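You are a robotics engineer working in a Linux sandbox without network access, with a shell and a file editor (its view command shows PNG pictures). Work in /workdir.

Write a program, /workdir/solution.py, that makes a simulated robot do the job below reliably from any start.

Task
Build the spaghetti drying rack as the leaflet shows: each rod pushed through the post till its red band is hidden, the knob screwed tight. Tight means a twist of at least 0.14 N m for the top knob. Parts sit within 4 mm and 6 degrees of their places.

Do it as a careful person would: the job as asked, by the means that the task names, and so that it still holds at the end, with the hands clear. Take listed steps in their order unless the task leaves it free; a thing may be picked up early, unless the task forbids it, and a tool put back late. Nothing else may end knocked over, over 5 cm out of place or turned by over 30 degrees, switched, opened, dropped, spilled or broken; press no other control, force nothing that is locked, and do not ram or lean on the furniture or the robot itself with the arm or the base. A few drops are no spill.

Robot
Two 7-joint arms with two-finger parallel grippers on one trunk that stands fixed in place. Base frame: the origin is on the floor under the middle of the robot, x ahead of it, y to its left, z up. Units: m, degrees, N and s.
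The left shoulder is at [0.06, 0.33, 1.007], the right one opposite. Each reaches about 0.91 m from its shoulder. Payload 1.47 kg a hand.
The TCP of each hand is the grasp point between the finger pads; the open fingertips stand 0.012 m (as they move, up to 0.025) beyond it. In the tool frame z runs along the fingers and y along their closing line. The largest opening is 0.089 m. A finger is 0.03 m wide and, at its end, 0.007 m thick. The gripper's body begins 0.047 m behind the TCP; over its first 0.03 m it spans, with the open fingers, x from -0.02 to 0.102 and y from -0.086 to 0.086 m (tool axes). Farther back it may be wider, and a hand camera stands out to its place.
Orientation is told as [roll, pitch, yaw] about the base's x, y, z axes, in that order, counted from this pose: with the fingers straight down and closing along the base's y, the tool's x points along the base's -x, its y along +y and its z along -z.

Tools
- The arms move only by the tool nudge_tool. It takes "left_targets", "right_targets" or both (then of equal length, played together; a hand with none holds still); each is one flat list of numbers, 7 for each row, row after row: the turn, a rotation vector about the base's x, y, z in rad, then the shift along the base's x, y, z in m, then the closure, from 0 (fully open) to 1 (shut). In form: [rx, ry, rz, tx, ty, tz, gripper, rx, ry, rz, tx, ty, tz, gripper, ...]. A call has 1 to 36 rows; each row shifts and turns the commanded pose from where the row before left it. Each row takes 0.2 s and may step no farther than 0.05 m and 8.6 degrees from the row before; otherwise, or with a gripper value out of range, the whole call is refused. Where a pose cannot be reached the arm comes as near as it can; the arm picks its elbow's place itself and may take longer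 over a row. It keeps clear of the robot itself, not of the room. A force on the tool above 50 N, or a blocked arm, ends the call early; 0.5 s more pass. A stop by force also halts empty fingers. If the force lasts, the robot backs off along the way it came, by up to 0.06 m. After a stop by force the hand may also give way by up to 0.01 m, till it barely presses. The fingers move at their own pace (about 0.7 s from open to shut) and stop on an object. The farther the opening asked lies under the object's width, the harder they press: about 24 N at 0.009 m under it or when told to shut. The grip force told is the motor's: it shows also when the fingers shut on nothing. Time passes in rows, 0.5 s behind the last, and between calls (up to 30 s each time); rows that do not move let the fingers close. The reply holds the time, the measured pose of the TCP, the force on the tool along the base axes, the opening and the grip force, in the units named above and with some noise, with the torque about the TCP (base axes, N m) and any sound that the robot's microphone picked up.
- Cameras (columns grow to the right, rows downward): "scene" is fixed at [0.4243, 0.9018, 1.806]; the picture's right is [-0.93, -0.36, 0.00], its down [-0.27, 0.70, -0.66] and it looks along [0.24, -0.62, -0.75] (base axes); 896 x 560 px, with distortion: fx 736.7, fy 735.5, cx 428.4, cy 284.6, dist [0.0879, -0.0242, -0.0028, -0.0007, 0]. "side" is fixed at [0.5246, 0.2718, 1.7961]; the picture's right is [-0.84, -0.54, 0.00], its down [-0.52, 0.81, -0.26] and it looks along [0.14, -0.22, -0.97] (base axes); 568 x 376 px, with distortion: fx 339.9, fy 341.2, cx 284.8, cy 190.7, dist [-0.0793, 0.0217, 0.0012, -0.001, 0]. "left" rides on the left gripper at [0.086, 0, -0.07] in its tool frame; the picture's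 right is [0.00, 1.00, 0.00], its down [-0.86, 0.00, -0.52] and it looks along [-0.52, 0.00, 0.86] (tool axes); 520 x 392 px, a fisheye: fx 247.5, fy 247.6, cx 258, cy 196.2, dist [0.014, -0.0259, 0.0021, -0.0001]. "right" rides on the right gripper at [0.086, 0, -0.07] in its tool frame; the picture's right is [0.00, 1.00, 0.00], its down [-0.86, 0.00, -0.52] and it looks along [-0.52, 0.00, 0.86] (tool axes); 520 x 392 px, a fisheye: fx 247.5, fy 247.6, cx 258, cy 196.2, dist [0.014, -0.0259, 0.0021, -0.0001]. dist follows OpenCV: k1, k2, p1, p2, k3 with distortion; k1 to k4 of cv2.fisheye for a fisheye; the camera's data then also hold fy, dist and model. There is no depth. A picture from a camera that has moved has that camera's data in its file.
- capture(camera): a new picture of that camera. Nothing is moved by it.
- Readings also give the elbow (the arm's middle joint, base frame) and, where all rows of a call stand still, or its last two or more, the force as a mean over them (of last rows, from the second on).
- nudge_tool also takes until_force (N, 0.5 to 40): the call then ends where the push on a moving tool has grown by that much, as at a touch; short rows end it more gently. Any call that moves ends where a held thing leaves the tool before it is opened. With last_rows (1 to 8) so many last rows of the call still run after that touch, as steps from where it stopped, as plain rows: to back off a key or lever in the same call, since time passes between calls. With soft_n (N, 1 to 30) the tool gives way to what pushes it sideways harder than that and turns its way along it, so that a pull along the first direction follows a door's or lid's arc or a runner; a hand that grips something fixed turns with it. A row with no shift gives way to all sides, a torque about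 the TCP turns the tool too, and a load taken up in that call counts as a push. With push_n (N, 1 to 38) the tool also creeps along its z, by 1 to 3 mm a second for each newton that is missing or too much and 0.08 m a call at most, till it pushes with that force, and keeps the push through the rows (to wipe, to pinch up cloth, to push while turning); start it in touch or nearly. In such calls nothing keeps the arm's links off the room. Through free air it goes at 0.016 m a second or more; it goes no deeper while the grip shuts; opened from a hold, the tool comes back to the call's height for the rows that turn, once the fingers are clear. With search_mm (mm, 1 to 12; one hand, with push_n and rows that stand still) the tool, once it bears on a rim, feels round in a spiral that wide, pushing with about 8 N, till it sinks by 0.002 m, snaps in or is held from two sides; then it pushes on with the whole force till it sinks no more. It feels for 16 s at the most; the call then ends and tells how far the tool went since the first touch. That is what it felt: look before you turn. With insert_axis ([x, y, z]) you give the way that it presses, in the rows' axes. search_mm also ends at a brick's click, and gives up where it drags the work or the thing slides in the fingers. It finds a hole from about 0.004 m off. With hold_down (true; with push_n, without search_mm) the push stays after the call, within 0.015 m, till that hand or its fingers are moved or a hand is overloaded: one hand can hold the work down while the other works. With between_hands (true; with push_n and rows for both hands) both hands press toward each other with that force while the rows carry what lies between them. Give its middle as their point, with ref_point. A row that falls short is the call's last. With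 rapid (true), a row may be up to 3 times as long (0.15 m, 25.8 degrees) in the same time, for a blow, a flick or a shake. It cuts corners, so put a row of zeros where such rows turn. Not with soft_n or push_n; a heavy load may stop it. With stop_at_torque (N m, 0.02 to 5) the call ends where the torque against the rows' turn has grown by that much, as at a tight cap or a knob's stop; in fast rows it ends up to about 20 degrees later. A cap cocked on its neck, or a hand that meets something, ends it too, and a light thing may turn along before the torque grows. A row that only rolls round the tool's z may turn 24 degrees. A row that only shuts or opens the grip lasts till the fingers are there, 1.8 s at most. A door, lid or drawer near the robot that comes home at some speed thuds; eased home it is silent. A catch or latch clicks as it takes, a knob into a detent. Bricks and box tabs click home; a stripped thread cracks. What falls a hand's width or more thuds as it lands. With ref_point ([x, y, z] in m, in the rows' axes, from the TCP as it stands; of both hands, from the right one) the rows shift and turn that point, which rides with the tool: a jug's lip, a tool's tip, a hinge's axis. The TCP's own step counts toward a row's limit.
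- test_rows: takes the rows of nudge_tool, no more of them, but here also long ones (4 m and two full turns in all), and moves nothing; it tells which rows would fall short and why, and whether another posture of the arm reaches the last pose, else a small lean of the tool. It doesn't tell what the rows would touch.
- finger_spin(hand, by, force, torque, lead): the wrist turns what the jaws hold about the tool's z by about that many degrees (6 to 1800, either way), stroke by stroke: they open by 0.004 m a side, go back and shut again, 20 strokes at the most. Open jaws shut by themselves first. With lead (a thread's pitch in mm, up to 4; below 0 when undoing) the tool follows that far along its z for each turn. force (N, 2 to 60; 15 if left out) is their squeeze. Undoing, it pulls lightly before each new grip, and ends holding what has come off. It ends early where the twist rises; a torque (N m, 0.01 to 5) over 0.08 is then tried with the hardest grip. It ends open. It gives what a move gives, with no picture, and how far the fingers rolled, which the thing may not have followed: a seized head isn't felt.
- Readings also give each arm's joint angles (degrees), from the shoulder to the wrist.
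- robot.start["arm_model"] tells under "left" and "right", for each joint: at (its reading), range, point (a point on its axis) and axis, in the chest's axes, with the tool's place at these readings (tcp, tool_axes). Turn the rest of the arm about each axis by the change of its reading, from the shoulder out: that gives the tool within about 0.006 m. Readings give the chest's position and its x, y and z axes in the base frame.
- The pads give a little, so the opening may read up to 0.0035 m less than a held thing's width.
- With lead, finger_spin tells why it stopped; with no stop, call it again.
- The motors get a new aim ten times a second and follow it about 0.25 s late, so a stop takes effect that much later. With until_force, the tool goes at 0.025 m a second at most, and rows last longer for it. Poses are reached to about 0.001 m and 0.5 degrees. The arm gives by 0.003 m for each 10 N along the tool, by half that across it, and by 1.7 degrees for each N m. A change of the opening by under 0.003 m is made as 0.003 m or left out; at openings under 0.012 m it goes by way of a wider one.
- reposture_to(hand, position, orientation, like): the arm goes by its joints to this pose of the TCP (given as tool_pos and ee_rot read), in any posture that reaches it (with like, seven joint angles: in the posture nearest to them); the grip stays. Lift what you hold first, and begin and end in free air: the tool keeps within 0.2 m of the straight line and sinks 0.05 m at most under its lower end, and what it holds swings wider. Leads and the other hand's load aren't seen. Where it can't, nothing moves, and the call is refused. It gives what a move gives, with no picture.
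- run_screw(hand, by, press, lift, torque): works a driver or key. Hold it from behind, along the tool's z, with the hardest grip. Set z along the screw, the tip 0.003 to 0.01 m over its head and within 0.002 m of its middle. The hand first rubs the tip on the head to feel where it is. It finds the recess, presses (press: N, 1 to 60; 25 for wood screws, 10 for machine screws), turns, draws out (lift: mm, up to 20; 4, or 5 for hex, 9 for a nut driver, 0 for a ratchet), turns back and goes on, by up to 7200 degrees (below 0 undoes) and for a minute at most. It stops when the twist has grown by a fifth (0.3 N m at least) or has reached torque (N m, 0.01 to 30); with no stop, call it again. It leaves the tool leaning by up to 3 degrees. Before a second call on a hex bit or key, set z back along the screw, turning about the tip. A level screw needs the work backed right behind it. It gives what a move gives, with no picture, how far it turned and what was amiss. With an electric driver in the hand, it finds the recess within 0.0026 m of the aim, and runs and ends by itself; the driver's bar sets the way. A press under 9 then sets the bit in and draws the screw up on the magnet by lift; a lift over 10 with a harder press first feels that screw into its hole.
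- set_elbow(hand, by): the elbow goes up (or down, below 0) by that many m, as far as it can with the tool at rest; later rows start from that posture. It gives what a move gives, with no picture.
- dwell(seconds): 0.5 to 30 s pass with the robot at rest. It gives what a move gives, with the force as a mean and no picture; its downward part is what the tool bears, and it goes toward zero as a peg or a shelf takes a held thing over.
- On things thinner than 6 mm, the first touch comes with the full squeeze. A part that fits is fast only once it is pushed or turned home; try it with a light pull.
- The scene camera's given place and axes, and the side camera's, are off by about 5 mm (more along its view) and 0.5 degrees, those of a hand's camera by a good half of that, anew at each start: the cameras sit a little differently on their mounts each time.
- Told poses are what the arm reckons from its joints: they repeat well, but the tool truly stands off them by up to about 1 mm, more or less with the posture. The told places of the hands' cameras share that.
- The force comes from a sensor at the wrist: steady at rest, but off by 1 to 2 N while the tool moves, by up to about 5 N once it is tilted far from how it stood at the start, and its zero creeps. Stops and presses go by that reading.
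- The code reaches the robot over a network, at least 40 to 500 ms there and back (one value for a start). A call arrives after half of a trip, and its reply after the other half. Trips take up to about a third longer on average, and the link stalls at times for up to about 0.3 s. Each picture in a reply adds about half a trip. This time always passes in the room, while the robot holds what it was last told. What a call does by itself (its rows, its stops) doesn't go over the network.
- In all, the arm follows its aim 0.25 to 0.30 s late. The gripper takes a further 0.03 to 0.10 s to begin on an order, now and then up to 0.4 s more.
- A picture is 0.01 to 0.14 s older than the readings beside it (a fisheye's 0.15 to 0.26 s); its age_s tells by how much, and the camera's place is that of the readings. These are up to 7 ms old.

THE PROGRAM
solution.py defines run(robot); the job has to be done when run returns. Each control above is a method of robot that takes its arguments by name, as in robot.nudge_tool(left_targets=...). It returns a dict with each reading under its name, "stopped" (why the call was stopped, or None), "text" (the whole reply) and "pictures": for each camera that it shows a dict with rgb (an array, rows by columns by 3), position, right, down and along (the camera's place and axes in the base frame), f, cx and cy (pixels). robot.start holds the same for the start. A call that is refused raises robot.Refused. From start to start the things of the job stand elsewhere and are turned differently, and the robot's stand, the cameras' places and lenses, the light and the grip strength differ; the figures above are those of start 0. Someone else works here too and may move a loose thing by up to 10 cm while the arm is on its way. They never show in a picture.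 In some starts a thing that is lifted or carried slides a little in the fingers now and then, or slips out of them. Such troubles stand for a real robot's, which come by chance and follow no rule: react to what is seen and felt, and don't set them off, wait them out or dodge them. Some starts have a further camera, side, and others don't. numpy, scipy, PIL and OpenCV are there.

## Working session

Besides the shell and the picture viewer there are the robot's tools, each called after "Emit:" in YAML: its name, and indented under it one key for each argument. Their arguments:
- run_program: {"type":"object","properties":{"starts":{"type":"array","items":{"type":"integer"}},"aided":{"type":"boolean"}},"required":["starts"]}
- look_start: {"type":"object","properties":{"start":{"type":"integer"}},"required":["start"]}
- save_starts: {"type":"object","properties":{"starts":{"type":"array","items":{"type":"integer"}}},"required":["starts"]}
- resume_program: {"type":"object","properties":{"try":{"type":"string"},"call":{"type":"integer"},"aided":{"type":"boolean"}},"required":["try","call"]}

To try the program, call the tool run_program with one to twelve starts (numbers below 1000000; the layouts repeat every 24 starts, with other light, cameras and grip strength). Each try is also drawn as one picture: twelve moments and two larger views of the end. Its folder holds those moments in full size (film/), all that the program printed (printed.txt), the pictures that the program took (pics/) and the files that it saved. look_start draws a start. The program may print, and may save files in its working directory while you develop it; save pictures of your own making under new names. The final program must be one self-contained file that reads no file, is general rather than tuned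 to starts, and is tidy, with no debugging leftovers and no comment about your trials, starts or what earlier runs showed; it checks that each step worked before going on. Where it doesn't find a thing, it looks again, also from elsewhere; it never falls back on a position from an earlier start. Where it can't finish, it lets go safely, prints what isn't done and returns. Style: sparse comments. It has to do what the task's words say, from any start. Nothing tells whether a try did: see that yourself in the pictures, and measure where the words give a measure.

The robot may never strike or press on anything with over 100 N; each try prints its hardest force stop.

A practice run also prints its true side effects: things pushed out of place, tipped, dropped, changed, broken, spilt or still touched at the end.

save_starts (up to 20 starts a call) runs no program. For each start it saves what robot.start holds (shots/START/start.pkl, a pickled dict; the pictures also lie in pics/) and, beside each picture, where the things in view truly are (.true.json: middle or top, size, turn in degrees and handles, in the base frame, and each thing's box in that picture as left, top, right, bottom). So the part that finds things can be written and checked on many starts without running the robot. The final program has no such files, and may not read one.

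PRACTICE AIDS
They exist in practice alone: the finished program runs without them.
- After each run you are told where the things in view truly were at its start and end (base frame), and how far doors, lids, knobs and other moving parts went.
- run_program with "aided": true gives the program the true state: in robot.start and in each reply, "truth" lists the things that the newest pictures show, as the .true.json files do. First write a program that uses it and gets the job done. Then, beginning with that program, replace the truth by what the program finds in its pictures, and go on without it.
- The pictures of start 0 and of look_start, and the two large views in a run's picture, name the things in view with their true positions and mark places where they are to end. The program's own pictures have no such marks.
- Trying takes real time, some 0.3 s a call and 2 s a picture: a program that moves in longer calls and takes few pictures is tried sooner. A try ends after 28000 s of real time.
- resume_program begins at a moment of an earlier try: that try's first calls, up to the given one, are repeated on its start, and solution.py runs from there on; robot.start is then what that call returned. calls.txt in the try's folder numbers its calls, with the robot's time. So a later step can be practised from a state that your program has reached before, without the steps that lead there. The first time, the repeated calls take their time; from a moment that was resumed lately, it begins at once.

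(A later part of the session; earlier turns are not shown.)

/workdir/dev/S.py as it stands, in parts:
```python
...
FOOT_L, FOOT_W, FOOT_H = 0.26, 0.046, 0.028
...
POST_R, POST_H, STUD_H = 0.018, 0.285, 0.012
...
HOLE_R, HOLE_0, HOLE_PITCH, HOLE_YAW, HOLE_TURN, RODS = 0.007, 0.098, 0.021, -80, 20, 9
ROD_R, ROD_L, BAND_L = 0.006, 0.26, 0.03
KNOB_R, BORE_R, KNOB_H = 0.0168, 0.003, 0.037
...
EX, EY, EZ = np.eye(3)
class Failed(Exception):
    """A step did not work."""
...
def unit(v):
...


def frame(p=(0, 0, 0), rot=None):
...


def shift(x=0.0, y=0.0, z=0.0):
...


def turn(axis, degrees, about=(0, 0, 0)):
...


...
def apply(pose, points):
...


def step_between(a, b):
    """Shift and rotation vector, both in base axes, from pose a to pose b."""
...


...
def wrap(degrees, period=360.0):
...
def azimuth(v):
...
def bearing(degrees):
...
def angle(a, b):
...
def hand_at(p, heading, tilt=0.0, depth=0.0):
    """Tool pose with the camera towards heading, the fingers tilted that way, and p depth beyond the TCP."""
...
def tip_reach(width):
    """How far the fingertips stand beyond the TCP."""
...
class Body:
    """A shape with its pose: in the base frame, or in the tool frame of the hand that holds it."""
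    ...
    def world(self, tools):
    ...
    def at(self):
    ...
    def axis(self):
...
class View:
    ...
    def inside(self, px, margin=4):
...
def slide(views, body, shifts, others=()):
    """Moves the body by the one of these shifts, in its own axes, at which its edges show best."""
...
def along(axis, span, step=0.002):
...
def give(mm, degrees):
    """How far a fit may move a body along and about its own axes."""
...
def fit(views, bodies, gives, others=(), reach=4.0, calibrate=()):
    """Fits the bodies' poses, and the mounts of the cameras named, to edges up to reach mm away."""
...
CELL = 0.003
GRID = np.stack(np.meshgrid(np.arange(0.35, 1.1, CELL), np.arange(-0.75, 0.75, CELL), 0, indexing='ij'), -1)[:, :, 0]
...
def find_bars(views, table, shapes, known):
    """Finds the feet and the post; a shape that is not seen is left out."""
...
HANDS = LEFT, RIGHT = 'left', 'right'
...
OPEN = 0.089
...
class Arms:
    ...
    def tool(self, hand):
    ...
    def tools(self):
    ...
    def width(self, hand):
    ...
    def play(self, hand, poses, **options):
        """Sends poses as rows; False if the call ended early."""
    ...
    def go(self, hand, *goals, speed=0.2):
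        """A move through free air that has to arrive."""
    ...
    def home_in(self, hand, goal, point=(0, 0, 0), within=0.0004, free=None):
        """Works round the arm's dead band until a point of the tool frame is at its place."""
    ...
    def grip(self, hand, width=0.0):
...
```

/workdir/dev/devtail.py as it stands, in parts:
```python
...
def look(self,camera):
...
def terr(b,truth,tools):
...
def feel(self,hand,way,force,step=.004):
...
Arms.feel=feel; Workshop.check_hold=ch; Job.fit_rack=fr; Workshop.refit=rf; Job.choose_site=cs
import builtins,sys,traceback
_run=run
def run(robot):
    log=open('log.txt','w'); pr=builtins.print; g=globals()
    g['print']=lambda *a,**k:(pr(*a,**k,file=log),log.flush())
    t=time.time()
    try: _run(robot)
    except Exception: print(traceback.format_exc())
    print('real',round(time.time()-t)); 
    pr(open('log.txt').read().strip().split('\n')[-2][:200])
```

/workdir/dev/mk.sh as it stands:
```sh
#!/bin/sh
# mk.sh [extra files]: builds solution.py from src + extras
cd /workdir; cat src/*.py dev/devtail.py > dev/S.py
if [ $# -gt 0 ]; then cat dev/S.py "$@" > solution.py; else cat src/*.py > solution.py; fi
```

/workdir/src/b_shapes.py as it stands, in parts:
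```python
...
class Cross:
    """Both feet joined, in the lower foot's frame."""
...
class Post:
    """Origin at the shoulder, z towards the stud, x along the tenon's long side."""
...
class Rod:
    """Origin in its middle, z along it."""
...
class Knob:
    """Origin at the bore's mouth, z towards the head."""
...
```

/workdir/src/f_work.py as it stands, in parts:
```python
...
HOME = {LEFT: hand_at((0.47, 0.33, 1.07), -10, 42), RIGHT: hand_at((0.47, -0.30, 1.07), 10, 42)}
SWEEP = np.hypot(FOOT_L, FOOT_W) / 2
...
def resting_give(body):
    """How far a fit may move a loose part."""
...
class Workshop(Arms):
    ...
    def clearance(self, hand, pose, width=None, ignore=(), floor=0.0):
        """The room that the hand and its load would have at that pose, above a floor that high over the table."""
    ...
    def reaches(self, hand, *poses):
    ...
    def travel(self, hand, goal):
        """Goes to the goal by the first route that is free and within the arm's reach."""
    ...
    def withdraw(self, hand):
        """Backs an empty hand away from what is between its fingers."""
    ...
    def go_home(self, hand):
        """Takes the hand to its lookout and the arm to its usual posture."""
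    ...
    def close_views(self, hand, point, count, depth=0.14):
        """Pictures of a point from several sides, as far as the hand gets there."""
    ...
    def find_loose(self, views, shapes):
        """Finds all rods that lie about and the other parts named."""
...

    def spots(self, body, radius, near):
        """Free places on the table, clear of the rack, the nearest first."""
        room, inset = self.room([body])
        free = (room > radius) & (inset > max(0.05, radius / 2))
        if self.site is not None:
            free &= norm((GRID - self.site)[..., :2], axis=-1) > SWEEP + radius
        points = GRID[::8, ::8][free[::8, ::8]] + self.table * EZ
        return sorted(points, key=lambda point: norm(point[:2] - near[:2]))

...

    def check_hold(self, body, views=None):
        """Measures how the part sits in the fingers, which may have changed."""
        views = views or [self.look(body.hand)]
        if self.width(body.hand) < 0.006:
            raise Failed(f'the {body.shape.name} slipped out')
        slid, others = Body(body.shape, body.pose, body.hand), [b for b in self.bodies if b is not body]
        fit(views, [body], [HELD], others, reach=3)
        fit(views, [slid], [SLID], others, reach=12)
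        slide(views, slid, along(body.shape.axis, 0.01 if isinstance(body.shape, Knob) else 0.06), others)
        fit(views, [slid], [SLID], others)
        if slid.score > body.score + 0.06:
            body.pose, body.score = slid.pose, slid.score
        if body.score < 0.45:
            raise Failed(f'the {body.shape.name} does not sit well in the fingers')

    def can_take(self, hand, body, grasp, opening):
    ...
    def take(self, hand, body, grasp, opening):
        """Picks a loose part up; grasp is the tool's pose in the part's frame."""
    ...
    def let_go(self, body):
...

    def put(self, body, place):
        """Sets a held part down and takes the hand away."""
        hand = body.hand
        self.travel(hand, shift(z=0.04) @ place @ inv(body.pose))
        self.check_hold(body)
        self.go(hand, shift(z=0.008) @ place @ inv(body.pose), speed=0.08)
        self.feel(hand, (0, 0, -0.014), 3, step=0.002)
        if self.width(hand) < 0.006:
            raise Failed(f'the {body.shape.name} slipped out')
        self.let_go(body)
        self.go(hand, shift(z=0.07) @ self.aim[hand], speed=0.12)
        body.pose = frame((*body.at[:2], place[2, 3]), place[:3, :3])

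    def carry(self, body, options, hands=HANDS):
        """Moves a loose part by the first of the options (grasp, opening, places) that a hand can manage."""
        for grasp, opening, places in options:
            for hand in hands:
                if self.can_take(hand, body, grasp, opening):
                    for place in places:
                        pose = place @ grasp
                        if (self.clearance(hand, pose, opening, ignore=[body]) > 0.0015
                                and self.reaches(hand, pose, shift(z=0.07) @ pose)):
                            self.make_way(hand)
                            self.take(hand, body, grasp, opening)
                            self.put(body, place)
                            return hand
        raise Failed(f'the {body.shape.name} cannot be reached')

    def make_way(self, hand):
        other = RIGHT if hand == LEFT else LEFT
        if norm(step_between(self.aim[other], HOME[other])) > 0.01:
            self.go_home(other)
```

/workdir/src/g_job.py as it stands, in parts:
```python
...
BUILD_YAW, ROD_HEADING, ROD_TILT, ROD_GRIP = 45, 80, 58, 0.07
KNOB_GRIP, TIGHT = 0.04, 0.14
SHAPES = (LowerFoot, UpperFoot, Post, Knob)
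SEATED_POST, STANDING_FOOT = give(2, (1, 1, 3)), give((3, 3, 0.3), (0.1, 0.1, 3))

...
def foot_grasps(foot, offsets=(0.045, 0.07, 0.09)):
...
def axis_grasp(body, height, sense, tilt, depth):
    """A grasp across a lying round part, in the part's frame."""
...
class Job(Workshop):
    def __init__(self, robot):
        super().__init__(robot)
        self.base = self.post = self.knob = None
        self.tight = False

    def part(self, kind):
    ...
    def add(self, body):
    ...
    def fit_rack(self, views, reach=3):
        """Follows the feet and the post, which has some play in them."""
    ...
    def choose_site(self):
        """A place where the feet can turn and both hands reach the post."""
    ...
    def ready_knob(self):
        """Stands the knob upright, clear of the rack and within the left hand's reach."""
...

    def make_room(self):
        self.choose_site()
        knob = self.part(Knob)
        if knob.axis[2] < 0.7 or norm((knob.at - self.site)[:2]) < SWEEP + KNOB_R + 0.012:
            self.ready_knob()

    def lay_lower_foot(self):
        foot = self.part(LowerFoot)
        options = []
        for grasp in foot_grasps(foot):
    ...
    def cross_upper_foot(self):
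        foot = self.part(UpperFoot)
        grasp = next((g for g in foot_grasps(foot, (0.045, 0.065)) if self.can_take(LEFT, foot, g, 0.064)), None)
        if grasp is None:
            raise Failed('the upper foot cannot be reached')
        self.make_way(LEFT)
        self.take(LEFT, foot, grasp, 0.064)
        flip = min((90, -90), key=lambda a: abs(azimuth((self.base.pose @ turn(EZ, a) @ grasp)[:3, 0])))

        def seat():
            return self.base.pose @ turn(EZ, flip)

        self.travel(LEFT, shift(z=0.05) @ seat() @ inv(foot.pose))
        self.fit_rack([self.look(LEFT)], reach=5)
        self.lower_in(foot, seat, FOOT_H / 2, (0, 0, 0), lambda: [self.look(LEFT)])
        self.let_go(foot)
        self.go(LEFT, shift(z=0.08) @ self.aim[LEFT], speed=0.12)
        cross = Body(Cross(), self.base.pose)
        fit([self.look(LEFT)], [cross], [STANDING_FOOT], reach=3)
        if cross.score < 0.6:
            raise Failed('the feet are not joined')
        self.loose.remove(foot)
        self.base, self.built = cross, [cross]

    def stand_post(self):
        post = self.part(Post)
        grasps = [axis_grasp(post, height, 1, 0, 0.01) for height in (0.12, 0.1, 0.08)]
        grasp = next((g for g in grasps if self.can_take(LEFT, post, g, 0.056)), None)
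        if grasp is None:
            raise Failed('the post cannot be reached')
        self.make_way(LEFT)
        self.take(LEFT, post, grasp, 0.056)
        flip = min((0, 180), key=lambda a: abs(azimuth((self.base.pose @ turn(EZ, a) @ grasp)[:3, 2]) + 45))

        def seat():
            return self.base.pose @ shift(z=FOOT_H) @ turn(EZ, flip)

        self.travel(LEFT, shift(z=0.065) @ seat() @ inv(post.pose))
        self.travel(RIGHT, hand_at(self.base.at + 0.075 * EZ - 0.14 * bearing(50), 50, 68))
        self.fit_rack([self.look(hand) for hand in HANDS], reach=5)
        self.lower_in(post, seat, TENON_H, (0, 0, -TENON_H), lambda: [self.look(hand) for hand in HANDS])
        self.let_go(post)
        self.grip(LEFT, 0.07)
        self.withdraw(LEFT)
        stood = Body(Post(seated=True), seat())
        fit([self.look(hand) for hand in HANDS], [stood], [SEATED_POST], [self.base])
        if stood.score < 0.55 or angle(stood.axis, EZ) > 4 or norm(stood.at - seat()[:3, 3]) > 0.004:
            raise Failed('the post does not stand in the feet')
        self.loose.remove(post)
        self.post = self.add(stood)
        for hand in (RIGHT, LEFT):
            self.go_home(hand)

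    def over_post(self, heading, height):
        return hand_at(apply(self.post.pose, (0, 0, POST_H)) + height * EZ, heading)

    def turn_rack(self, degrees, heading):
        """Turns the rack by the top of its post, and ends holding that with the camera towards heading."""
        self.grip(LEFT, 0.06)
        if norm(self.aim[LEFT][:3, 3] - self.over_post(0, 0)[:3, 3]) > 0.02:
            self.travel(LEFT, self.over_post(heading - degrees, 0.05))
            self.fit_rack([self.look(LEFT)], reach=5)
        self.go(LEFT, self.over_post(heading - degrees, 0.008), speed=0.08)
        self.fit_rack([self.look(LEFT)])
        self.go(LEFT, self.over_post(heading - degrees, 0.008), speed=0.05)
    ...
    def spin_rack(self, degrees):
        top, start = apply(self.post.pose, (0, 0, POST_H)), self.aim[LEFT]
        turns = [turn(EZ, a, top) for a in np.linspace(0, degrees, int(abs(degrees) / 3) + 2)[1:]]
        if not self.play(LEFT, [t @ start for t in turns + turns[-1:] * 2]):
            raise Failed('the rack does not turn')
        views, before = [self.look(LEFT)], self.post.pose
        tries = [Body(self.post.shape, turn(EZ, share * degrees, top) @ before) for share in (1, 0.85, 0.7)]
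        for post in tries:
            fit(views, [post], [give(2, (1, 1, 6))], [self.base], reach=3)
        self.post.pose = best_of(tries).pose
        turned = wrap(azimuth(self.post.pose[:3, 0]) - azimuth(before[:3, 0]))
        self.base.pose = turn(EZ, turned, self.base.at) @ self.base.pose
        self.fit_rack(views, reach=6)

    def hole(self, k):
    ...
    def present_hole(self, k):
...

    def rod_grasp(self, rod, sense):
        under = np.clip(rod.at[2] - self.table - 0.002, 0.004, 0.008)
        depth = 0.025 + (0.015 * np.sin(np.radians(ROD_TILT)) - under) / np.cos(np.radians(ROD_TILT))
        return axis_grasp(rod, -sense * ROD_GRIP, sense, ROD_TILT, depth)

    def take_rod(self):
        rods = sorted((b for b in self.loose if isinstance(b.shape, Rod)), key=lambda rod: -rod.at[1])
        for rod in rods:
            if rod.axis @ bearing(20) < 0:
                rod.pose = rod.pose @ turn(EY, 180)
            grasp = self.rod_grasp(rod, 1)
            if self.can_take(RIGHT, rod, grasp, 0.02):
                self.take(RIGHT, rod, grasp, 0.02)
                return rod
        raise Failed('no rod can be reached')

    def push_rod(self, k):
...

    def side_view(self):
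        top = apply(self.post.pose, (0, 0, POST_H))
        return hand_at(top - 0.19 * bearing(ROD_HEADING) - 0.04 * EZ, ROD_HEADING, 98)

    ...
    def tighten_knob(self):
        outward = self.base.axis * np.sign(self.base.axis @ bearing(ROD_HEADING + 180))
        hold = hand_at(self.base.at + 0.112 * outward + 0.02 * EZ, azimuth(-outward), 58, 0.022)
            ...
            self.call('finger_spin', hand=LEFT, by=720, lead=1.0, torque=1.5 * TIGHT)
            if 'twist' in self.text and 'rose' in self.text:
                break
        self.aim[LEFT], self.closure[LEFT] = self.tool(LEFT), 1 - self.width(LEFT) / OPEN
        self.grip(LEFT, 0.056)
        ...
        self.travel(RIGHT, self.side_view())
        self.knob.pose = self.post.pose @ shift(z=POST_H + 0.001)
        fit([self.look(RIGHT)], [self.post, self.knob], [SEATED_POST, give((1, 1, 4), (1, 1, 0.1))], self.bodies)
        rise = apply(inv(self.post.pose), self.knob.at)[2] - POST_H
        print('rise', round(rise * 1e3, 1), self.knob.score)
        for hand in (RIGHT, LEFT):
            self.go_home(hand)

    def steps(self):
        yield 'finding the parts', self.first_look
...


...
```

View /workdir/dev/v/a.png

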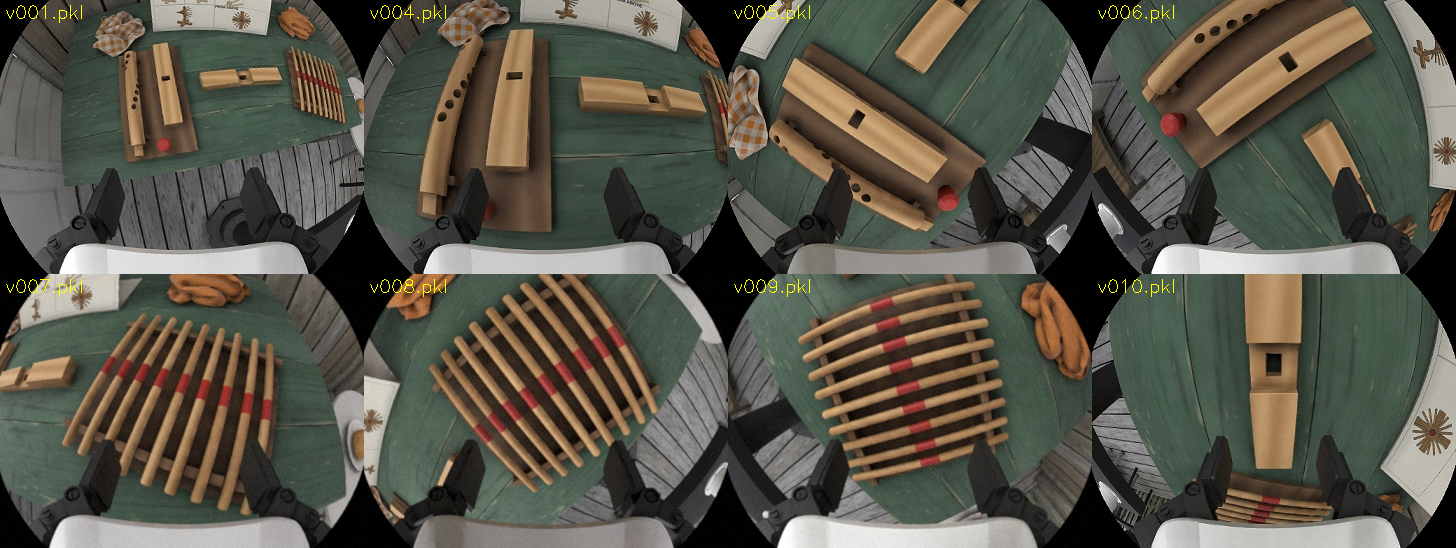

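```bash
cd /workdir; python - <<'EOF'
s=open('src/f_work.py').read()
a=s.index('    def spots('); b=s.index('    def check_hold(')
s=s[:a]+'''    def spots(self, body, radius, near, offsets=((0, 0, 0),)):
        """Places, the nearest first, at which the table is free that far round each of the offsets."""
        room, inset = self.room([body])
        free = (room > radius) & (inset > 0.0)
        if self.site is not None:
            free &= norm((GRID - self.site)[..., :2], axis=-1) > SWEEP + radius
        fits = inset > 0.05
        for offset in offsets:
            fits &= np.roll(free, -np.round(np.divide(offset[:2], CELL)).astype(int), (0, 1))
        points = GRID[::8, ::8][fits[::8, ::8]] + self.table * EZ
        return sorted(points, key=lambda point: norm(point[:2] - near[:2]))

    def refit(self, views, body):
        """Corrects a loose part's pose from close pictures; the last one has to show it."""
        fit(views, [body], [resting_give(body)], self.bodies, reach=5)
        fit(views[-1:], [body], [give(0.3, 0.1)], self.bodies, reach=1.5)
        if body.score < 0.55:
            raise Failed(f'the {body.shape.name} is not where it was')

'''+s[b:]
a=s.index('    def put(')
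s=s[:a]+'''    def put(self, body, place):
        """Sets a held part down and takes the hand away."""
        hand = body.hand
        self.travel(hand, shift(z=0.04) @ place @ inv(body.pose))
        self.check_hold(body)
        self.go(hand, shift(z=0.008) @ place @ inv(body.pose), speed=0.08)
        self.feel(hand, (0, 0, -0.014), 3, step=0.002)
        if self.width(hand) < 0.006:
            raise Failed(f'the {body.shape.name} slipped out')
        self.let_go(body)
        self.go(hand, shift(z=0.07) @ self.aim[hand], speed=0.12)
        body.pose = frame((*body.at[:2], place[2, 3]), place[:3, :3])

    def carry(self, body, options, hands=HANDS):
        """Moves a loose part by the first of the options (grasp, opening, places) that a hand can manage."""
        for grasp, opening, places in options:
            for hand in hands:
                if self.can_take(hand, body, grasp, opening):
                    for place in places:
                        pose = place @ grasp
                        if (self.clearance(hand, pose, opening, ignore=[body]) > 0.0015
                                and self.reaches(hand, pose, shift(z=0.07) @ pose)):
                            self.make_way(hand)
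                            self.take(hand, body, grasp, opening)
                            self.put(body, place)
                            return hand
        self.draw_near(body)
        raise Failed(f'the {body.shape.name} lay out of reach')

    def draw_near(self, body):
        """Hooks the open fingers behind a part and draws it towards the robot."""
        half = FOOT_W / 2 if body.shape.axis is EX else body.shape.rests
        for hand in sorted(HANDS, key=lambda h: norm(body.middle - self.chains[h].shoulder)):
            radial = unit((body.middle - self.chains[hand].shoulder) * (1, 1, 0))
            across = unit(np.cross(EZ, body.axis))
            across *= np.sign(across @ radial)
            for tilt in (30, 42, 55):
                behind = half + 0.008 + 0.016 * np.tan(np.radians(tilt))
                corner = body.middle + behind * across - (body.shape.rests - 0.012) * EZ * (body.shape.rests > 0.012)
                hook = hand_at(corner, azimuth(across), tilt, tip_reach(OPEN)) @ shift(x=0.015)
                if self.clearance(hand, hook, OPEN, ignore=[body]) > 0.002 and self.reaches(hand, hook, shift(z=0.05) @ hook):
                    self.make_way(hand)
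                    self.grip(hand, OPEN)
                    self.travel(hand, shift(z=0.05) @ hook)
                    self.refit([self.look(hand)], body)
                    if not self.feel(hand, (0, 0, -0.05), 4):
                        self.feel(hand, -0.11 * across, 8, step=0.005)
                        self.go(hand, frame(0.01 * across) @ self.aim[hand], speed=0.05)
                    return self.go(hand, shift(z=0.06) @ self.aim[hand], speed=0.1)

    def make_way(self, hand):
        other = RIGHT if hand == LEFT else LEFT
        if norm(step_between(self.aim[other], HOME[other])) > 0.01:
            self.free_hand(other)

    def free_hand(self, hand):
        """Puts back what the hand holds, or lets go of the rack, and takes the hand to its lookout."""
        self.aim[hand] = self.tool(hand)
        for body in [b for b in self.loose if b.hand == hand]:
            if self.width(hand) > 0.006:
                self.put_back(body)
            self.loose.remove(body)
        if self.closure[hand] == 1:
            self.grip(hand, max(self.width(hand) + 0.022 * (self.width(hand) > 0.015), 0.02))
        if self.table and self.clearance(hand, self.aim[hand]) < 0.02:
            self.withdraw(hand)
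        self.go_home(hand)
        self.grip(hand, OPEN)

    def put_back(self, body):
        hand = body.hand
        try:
            if self.clearance(hand, self.aim[hand]) < 0.02:
                self.go(hand, shift(z=0.035) @ self.aim[hand], speed=0.08)
            self.travel(hand, shift(z=0.04) @ self.came_from[hand][0] @ inv(body.pose))
        except Failed:
            self.aim[hand] = self.tool(hand)
        self.feel(hand, (0, 0, self.table - self.aim[hand][2, 3]), 3, step=0.005)
        self.let_go(body)
'''
open('src/f_work.py','w').write(s)

s=open('src/g_job.py').read()
s=s.replace("SHAPES = (LowerFoot, UpperFoot, Post, Knob)\n","")
s=s.replace('''    def make_room(self):
        self.choose_site()
        knob = self.part(Knob)
        if knob.axis[2] < 0.7 or norm((knob.at - self.site)[:2]) < SWEEP + KNOB_R + 0.012:
            self.ready_knob()

    def lay_lower_foot(self):
        foot = self.part(LowerFoot)
''','''    def bring(self, body, grasps, opening, hand):
        """Lays a long part down where that hand can take it, pointing away from the robot."""
        near, places = np.array([0.66, 1.2 * HOME[hand][1, 3]]), []
        for yaw in (0, 30, -30, 60, -60, 90, -90):
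            level = turn(np.cross(body.axis, EZ), -np.degrees(np.arcsin(body.axis[2])))
            for spot in self.spots(body, 0.04, near, along(bearing(yaw), 0.12, 0.03))[:3]:
                for way in (0,) if isinstance(body.shape, Post) else (0, 180):
                    rot = (turn(EZ, yaw + way - azimuth(body.axis)) @ level @ body.pose)[:3, :3]
                    place = frame(spot + body.shape.rests * EZ, rot) @ shift(z=-body.shape.middle)
                    places.append((norm(spot[:2] - near) + abs(yaw) / 400, place))
        places = [place for _, place in sorted(places, key=lambda entry: entry[0])]
        self.carry(body, [(grasp, opening, places) for grasp in grasps], (hand, RIGHT if hand == LEFT else LEFT))

    def lay_lower_foot(self):
        if self.site is None:
            self.choose_site()
        knob = next((b for b in self.loose if isinstance(b.shape, Knob)), None)
        if knob and (knob.axis[2] < 0.7 or norm((knob.at - self.site)[:2]) < SWEEP + KNOB_R + 0.008):
            self.ready_knob()
        foot = self.part(LowerFoot)
''')
s=s.replace('''        grasp = next((g for g in foot_grasps(foot, (0.045, 0.065)) if self.can_take(LEFT, foot, g, 0.064)), None)
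        if grasp is None:
            raise Failed('the upper foot cannot be reached')
''','''        grasp = next((g for g in foot_grasps(foot, (0.045, 0.065)) if self.can_take(LEFT, foot, g, 0.062)), None)
        if grasp is None:
            return self.bring(foot, foot_grasps(foot), 0.062, LEFT)
''').replace("grasp, 0.064)","grasp, 0.062)")
s=s.replace('''        cross = Body(Cross(), self.base.pose)
        fit([self.look(LEFT)], [cross], [STANDING_FOOT], reach=3)
        if cross.score < 0.6:
            raise Failed('the feet are not joined')
        self.loose.remove(foot)
        self.base, self.built = cross, [cross]
''','''        self.loose.remove(foot)
        if not self.see_cross([self.look(LEFT)]):
            raise Failed('the feet are not joined')

    def see_cross(self, views):
        cross = Body(Cross(), self.base.pose)
        fit(views, [cross], [STANDING_FOOT], reach=3)
        if cross.score > 0.72:
            self.base, self.built = cross, [cross]
        return self.base is cross

    def turn_cross(self, degrees):
        """Turns the joined feet on the table by the upper one."""
        grasps = [self.base.pose @ turn(EZ, a) @ hand_at((-0.05, 0, FOOT_H - 0.002), 0) for a in (90, -90)]
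        start = min(grasps, key=lambda g: abs(wrap(azimuth(g[:3, 0]) + degrees / 2 + 20)))
        self.make_way(LEFT)
        self.grip(LEFT, 0.066)
        self.travel(LEFT, shift(z=0.05) @ start)
        self.feel(LEFT, (0, 0, -0.05), 4)
        self.grip(LEFT)
        turns = [turn(EZ, a, self.base.at) for a in np.linspace(0, degrees, int(abs(degrees) / 4) + 2)[1:]]
        self.play(LEFT, [t @ start for t in turns + turns[-1:] * 2])
        self.base.pose = turns[-1] @ self.base.pose
        self.grip(LEFT, 0.066)
        self.go(LEFT, shift(z=0.08) @ self.aim[LEFT], speed=0.12)
        self.fit_rack([self.look(LEFT)], reach=8)
''')
s=s.replace('''        grasps = [axis_grasp(post, height, 1, 0, 0.01) for height in (0.12, 0.1, 0.08)]
        grasp = next((g for g in grasps if self.can_take(LEFT, post, g, 0.056)), None)
        if grasp is None:
            raise Failed('the post cannot be reached')
        self.make_way(LEFT)
        self.take(LEFT, post, grasp, 0.056)
        flip = min((0, 180), key=lambda a: abs(azimuth((self.base.pose @ turn(EZ, a) @ grasp)[:3, 2]) + 45))

        def seat():
            return self.base.pose @ shift(z=FOOT_H) @ turn(EZ, flip)

''','''        grasps = [axis_grasp(post, height, 1, 0, 0.01) for height in (0.12, 0.1, 0.08)]
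        grasp = next((g for g in grasps if self.can_take(LEFT, post, g, 0.056)), None)
        if grasp is None or abs(azimuth(post.axis)) > 100:
            grasps = [axis_grasp(post, 0.14 - sense * offset, sense, tilt, 0.012)
                      for offset in (0, 0.06) for tilt in (0, 25, 45) for sense in (1, -1)]
            return self.bring(post, grasps, 0.056, LEFT)
        need = wrap(BUILD_YAW - 90 - azimuth((self.base.pose @ grasp)[:3, 2]), 180)
        if abs(need) > 22:
            return self.turn_cross(need)
        self.make_way(LEFT)
        self.take(LEFT, post, grasp, 0.056)
        flip = min((0, 180), key=lambda a: abs(azimuth((self.base.pose @ turn(EZ, a) @ grasp)[:3, 2]) + 45))

        def seat():
            return self.base.pose @ shift(z=FOOT_H) @ turn(EZ, flip)

''')
s=s.replace('''        stood = Body(Post(seated=True), seat())
        fit([self.look(hand) for hand in HANDS], [stood], [SEATED_POST], [self.base])
        if stood.score < 0.55 or angle(stood.axis, EZ) > 4 or norm(stood.at - seat()[:3, 3]) > 0.004:
            raise Failed('the post does not stand in the feet')
        self.loose.remove(post)
        self.post = self.add(stood)
        for hand in (RIGHT, LEFT):
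            self.go_home(hand)
''','''        self.loose.remove(post)
        seen = self.see_post([self.look(hand) for hand in HANDS])
        if not seen:
            self.loose.append(post)
            raise Failed('the post does not stand in the feet')
        for hand in (RIGHT, LEFT):
            self.go_home(hand)

    def see_post(self, views):
        seat = self.base.pose @ shift(z=FOOT_H)
        post = Body(Post(seated=True), seat)
        fit(views, [post], [give((1, 1, 3), (1.5, 1.5, 3))], [self.base], reach=5)
        if post.score > 0.55 and angle(post.axis, EZ) < 4 and norm(post.at - seat[:3, 3]) < 0.004:
            self.post = self.add(post)
        return self.post is post
''')
a=s.index('    def take_rod('); b=s.index('    def side_view(')
s=s[:a]+'''    def push_rod(self):
        k, rods = self.post.shape.filled, [b for b in self.loose if isinstance(b.shape, Rod)]
        if self.threaded:
            return self.centre_rod()
        if not rods:
            raise Failed('no loose rod is in sight')
        for rod in rods:
            if rod.axis @ bearing(20) < 0:
                rod.pose = rod.pose @ turn(EY, 180)
        rods.sort(key=lambda rod: -rod.at[1])
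        self.present_hole(k)
        rod = next((rod for rod in rods if self.can_take(RIGHT, rod, self.rod_grasp(rod), 0.02)), None)
        if rod is None:
            grasps = [axis_grasp(rods[0], -sense * offset, sense, tilt, 0.021 + 0.016 * np.tan(np.radians(tilt)))
                      for offset in (0, 0.05, 0.1) for tilt in (0, 30, 50) for sense in (1, -1)]
            self.make_way(RIGHT)
            return self.bring(rods[0], grasps, 0.02, RIGHT)
        self.take(RIGHT, rod, self.rod_grasp(rod), 0.02)

        def short_by(distance, offset=(0, 0)):
            return self.hole(k) @ shift(*offset, -distance) @ inv(rod.pose)

        entry = ROD_L / 2 + POST_R
        self.travel(RIGHT, short_by(entry + 0.03))
        self.sight_rod(rod, 4)
        for offset in ((0, 0), (0, 0), (0, 0.002), (0, -0.002), (0.002, 0), (-0.002, 0)):
            self.go(RIGHT, short_by(entry + 0.006), speed=0.06)
            self.sight_rod(rod, 2)
            way, start = self.hole(k)[:3, 2], short_by(entry + 0.004, offset)
            self.go(RIGHT, start, speed=0.04)
            self.home_in(RIGHT, start, apply(rod.pose, (0, 0, ROD_L / 2)), within=0.0006, free=way)
            self.feel(RIGHT, way * 0.016, 4, step=0.002)
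            if (self.tool(RIGHT) - start)[:3, 3] @ way > 0.011:
                return self.slide_rod(rod)
            self.go(RIGHT, frame(-0.01 * way) @ self.tool(RIGHT), speed=0.04)
        raise Failed('the rod does not go into its hole')

    def sight_rod(self, rod, reach):
        view = self.look(RIGHT)
        self.check_hold(rod, [view])
        self.fit_rack([view], reach)

    def slide_rod(self, rod):
        """Slides a held rod along its hole until the band is in the post, lets go and measures it."""
        k = self.post.shape.filled
        way = self.hole(k)[:3, 2]
        try:
            for short in (0.025, 0.0):
                left = (self.hole(k) - rod.world(self.tools()))[:3, 3] @ way
                if short and left > short:
                    self.feel(RIGHT, way * (left - short), 20, step=0.005)
                    self.sight_rod(rod, 2)
                elif not short:
                    self.feel(RIGHT, way * left, 20, step=0.005)
        finally:
            self.let_go(rod)
            self.loose.remove(rod)
            self.go(RIGHT, frame(-0.03 * way + 0.04 * EZ) @ self.aim[RIGHT], speed=0.08)
        self.go(RIGHT, frame(-0.08 * way) @ self.aim[RIGHT])
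        if not self.see_rod([self.look(RIGHT)]):
            raise Failed('the rod is not in its hole')
        if not self.threaded:
            self.go_home(RIGHT)

    def see_rod(self, views):
        """Looks for a rod in the lowest empty hole, which counts as filled once the band is inside."""
        k = self.post.shape.filled
        if self.threaded:
            self.built.remove(self.threaded)
        self.threaded = None
        self.fit_rack(views)
        rod = Body(Rod(), self.hole(k))
        slide(views, rod, along(EZ, 0.12, 0.001), self.bodies)
        fit(views, [rod], [give((1, 1, 4), (2, 2, 0.1))], self.bodies)
        off = apply(inv(self.hole(k)), rod.at)[2]
        print(f'  rod {k} off {off * 1e3:.1f} {rod.score:.2f}')
        if rod.score > 0.55 and abs(off) < 0.0016:
            self.post.shape = Post(k + 1, seated=True)
        elif rod.score > 0.55:
            self.threaded = self.add(rod)
        return rod.score > 0.55

    def centre_rod(self):
        rod, k = self.threaded, self.post.shape.filled
        self.present_hole(k)
        off = apply(inv(self.hole(k)), rod.at)[2]
        rod.pose = self.hole(k) @ shift(z=off)
        grasp = self.rod_grasp(rod, min(ROD_GRIP + max(off, 0), 0.115))
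        self.grip(RIGHT, 0.024)
        self.travel(RIGHT, shift(z=0.04) @ rod.pose @ grasp)
        fit([self.look(RIGHT)], [rod], [give((1, 1, 3), (2, 2, 0.1))], self.bodies)
        self.go(RIGHT, shift(z=0.02) @ rod.pose @ grasp, speed=0.06)
        self.feel(RIGHT, (0, 0, -0.02), 3)
        self.came_from[RIGHT] = rod.pose, 0.02
        if not Rod.grips[0] < self.grip(RIGHT) < Rod.grips[1]:
            raise Failed('the fingers missed the rod')
        self.built.remove(rod)
        self.loose.append(rod)
        rod.pose, rod.hand, self.threaded = inv(self.tool(RIGHT)) @ rod.pose, RIGHT, None
        self.slide_rod(rod)

'''+s[b:]
s=s.replace('''    def rod_grasp(self, rod, sense):''','''    def rod_grasp(self, rod, offset=ROD_GRIP):''').replace("axis_grasp(rod, -sense * ROD_GRIP, sense, ROD_TILT, depth)","axis_grasp(rod, -offset, 1, ROD_TILT, depth)")
s=s.replace("self.base = self.post = self.knob = None","self.base = self.post = self.threaded = self.knob = None")
s=s.replace('''        self.base.pose = turn(EZ, turned, self.base.at) @ self.base.pose
''','''        for body in self.built:
            if body is not self.post:
                body.pose = turn(EZ, turned, self.base.at) @ body.pose
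''')
s=s.replace('''        self.knob.pose = self.post.pose @ shift(z=POST_H + 0.001)
        fit([self.look(RIGHT)], [self.post, self.knob], [SEATED_POST, give((1, 1, 4), (1, 1, 0.1))], self.bodies)
        rise = apply(inv(self.post.pose), self.knob.at)[2] - POST_H
        print('rise', round(rise * 1e3, 1), self.knob.score)
        for hand in (RIGHT, LEFT):
            self.go_home(hand)
''','''        rise = self.see_knob([self.look(RIGHT)])
        self.tight = twisted and rise < 0.002
        if not self.tight:
            raise Failed('the knob is not screwed down')

    def see_knob(self, views):
        """How far the knob stands above the post's top, if it is on the stud."""
        if self.knob:
            self.built.remove(self.knob)
        knob = Body(Knob(), self.post.pose @ shift(z=POST_H + 0.003))
        fit(views, [self.post], [SEATED_POST], self.bodies + [knob])
        fit(views, [knob], [give((2, 2, 5), (2, 2, 0.1))], self.bodies, reach=5)
        rise = apply(inv(self.post.pose), knob.at)[2] - POST_H
        print('  rise', round(rise * 1e3, 1), knob.score)
        self.knob = self.add(knob) if knob.score > 0.5 and rise < STUD_H else None
        return rise if self.knob else np.inf
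''')
s=s.replace('''            if 'twist' in self.text and 'rose' in self.text:
                break
''','''            twisted = 'twist' in self.text and 'rose' in self.text
            if twisted:
                break
''')
a=s.index('    def steps(')
s=s[:a]+'''    def survey(self, thorough):
        """Finds out afresh how far the rack is built and where the other parts lie."""
        views = [self.look(camera) for camera in (*HANDS, 'scene')]
        if thorough:
            for hand in HANDS:
                views += self.close_views(hand, np.array([0.68, HOME[hand][1, 3], self.table]), 2, depth=0.22)
                self.go_home(hand)
        self.loose = []
        if self.base:
            self.find_rack(views)
        if self.base and isinstance(self.base.shape, LowerFoot):
            self.see_cross(views)
        elif self.base and not self.post:
            self.see_post(views)
        elif self.post and self.post.shape.filled < RODS:
            self.see_rod(views)
        elif self.post:
            self.see_knob(views)
        done = (self.base, self.base and isinstance(self.base.shape, Cross), self.post, self.knob)
        self.find_loose(views, [kind() for kind, built in zip((LowerFoot, UpperFoot, Post, Knob), done) if not built])

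    def find_rack(self, views):
        try:
            self.fit_rack(views, reach=8)
        except Failed:
            found = isinstance(self.base.shape, Cross) and find_bars(views, self.table, [self.base.shape], [])
            if not found:
                self.base = self.post = self.threaded = self.knob = None
                self.built = []
                return
            move = found[0].pose @ inv(self.base.pose)
            for body in self.built:
                body.pose = move @ body.pose
            self.site = self.base.at

    def next_step(self):
        if self.bare is None:
            return 'finding the parts', self.first_look
        if not self.base:
            return 'the lower foot', self.lay_lower_foot
        if isinstance(self.base.shape, LowerFoot):
            return 'the upper foot', self.cross_upper_foot
        if not self.post:
            return 'the post', self.stand_post
        if self.post.shape.filled < RODS:
            return f'rod {self.post.shape.filled + 1}', self.push_rod
        if not self.knob:
            return 'the knob', self.set_knob
        return ('tightening the knob', self.tighten_knob) if not self.tight else (None, None)

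    def clear_hands(self):
        for hand in (RIGHT, LEFT):
            try:
                self.free_hand(hand)
            except Failed as trouble:
                print(f'Clearing the hands: {trouble}.')

    def build(self):
        """Works through the leaflet; after a step that failed it frees the hands and looks again."""
        tries, troubles = {}, 0
        while True:
            name, step = self.next_step()
            tries[name] = tries.get(name, 0) + 1
            if step is None or tries[name] > 7:
                return name
            print('STEP', name, self.reading['time_s'])
            try:
                step()
                troubles = 0
            except Failed as trouble:
                print(f'Trouble with {name}: {trouble}.')
                troubles += 1
                self.clear_hands()
                try:
                    if self.bare is not None:
                        self.survey(thorough=troubles > 1)
                except Failed as trouble:
                    print(f'Looking again: {trouble}.')


def run(robot):
    job = Job(robot)
    try:
        left = job.build()
    finally:
        job.clear_hands()
    print(f'Not done: {left} and what follows it.' if left else 'The rack is built and the knob is tight.')
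'''
open('src/g_job.py','w').write(s)
s=open('dev/devtail.py').read()
s=s.replace("import builtins,sys,traceback","""_sv=Job.survey
def sv(self,thorough):
    try: _sv(self,thorough)
    finally: print(f'  v{_n[0]} survey',[(b.shape.name[:3],round(b.score,2),terr(b,self.truth,self.tools())) for b in self.bodies if b.shape.name!='rod' or b.score<.8], 'rods',sum(b.shape.name=='rod' for b in self.loose))
Job.survey=sv
import builtins,sys,traceback""")
s=s.replace("    try: _run(robot)\n    except Exception: print(traceback.format_exc())","    try: _run(robot)\n    except Exception: print(traceback.format_exc()[-900:])")
open('dev/devtail.py','w').write(s)
EOF
sh dev/mk.sh dev/empty.py; python -c "import solution"
```

```text
(no output)
```

Emit:
run_program:
  starts: [46]
  aided: true

```text
start 46: the program ran to its end; ended at 1603 s after 1075 calls; force stops 0; side effects: none; picture: runs/021_start46/film.png
truly, at the start (base frame, m): lower foot middle [0.715, 0.098, 0.754], turned -90.0 degrees; upper foot middle [0.732, 0.325, 0.762], turned 0.0 degrees; rack post middle [0.701, 0.421, 0.766], turned -90.0 degrees; drying rod middle [0.707, -0.115, 0.766], turned -18.0 degrees; drying rod middle [0.698, -0.143, 0.766], turned -18.0 degrees; drying rod middle [0.689, -0.17, 0.766], turned -18.0 degrees; drying rod middle [0.68, -0.198, 0.766], turned -18.0 degrees; drying rod middle [0.671, -0.227, 0.766], turned -18.0 degrees; drying rod middle [0.662, -0.253, 0.766], turned -18.0 degrees; drying rod middle [0.653, -0.28, 0.766], turned -18.0 degrees; drying rod middle [0.644, -0.309, 0.766], turned -18.0 degrees; drying rod middle [0.635, -0.336, 0.766], turned -18.0 degrees; top knob middle [0.555, 0.357, 0.766], turned 123.0 degrees
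truly, at the end (base frame, m): lower foot middle [0.568, 0.145, 0.754], turned 3.0 degrees; upper foot middle [0.568, 0.145, 0.754], turned 93.0 degrees; rack post middle [0.568, 0.145, 0.903], turned 2.0 degrees; drying rod middle [0.568, 0.144, 0.866], turned -80.0 degrees; drying rod middle [0.567, 0.146, 0.887], turned -60.0 degrees; drying rod middle [0.569, 0.144, 0.908], turned -40.0 degrees; drying rod middle [0.569, 0.144, 0.929], turned -20.0 degrees; drying rod middle [0.569, 0.145, 0.95], turned 1.0 degrees; drying rod middle [0.568, 0.145, 0.971], turned 22.0 degrees; drying rod middle [0.568, 0.144, 0.992], turned 42.0 degrees; drying rod middle [0.568, 0.145, 1.013], turned 61.0 degrees; drying rod middle [0.564, 0.118, 1.033], turned 83.0 degrees; top knob middle [0.556, 0.358, 0.766], turned 123.0 degrees; rod board middle [0.671, -0.224, 0.753], turned -108.0 degrees; post board middle [0.701, 0.371, 0.751], turned -90.0 degrees
Not done: rod 9 and what follows it.
```

```bash
cd /workdir; wc -l src/*.py dev/devtail.py dev/mk.sh; ls runs/021_start46 | head -20; cat runs/021_start46/printed.txt | cut -c1-200 | tail -40
```

```text
  105 src/a_geom.py
  247 src/b_shapes.py
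  192 src/c_fit.py
  163 src/d_find.py
  166 src/e_arm.py
  300 src/f_work.py
  564 src/g_job.py
   91 dev/devtail.py
    4 dev/mk.sh
 1832 total
calls.txt
film
film.png
log.txt
pics
printed.txt
solution.py
v001.pkl
v002.pkl
v003.pkl
v004.pkl
v005.pkl
v006.pkl
v007.pkl
v008.pkl
v009.pkl
v010.pkl
v011.pkl
v012.pkl
v013.pkl
Not done: rod 9 and what follows it.
```

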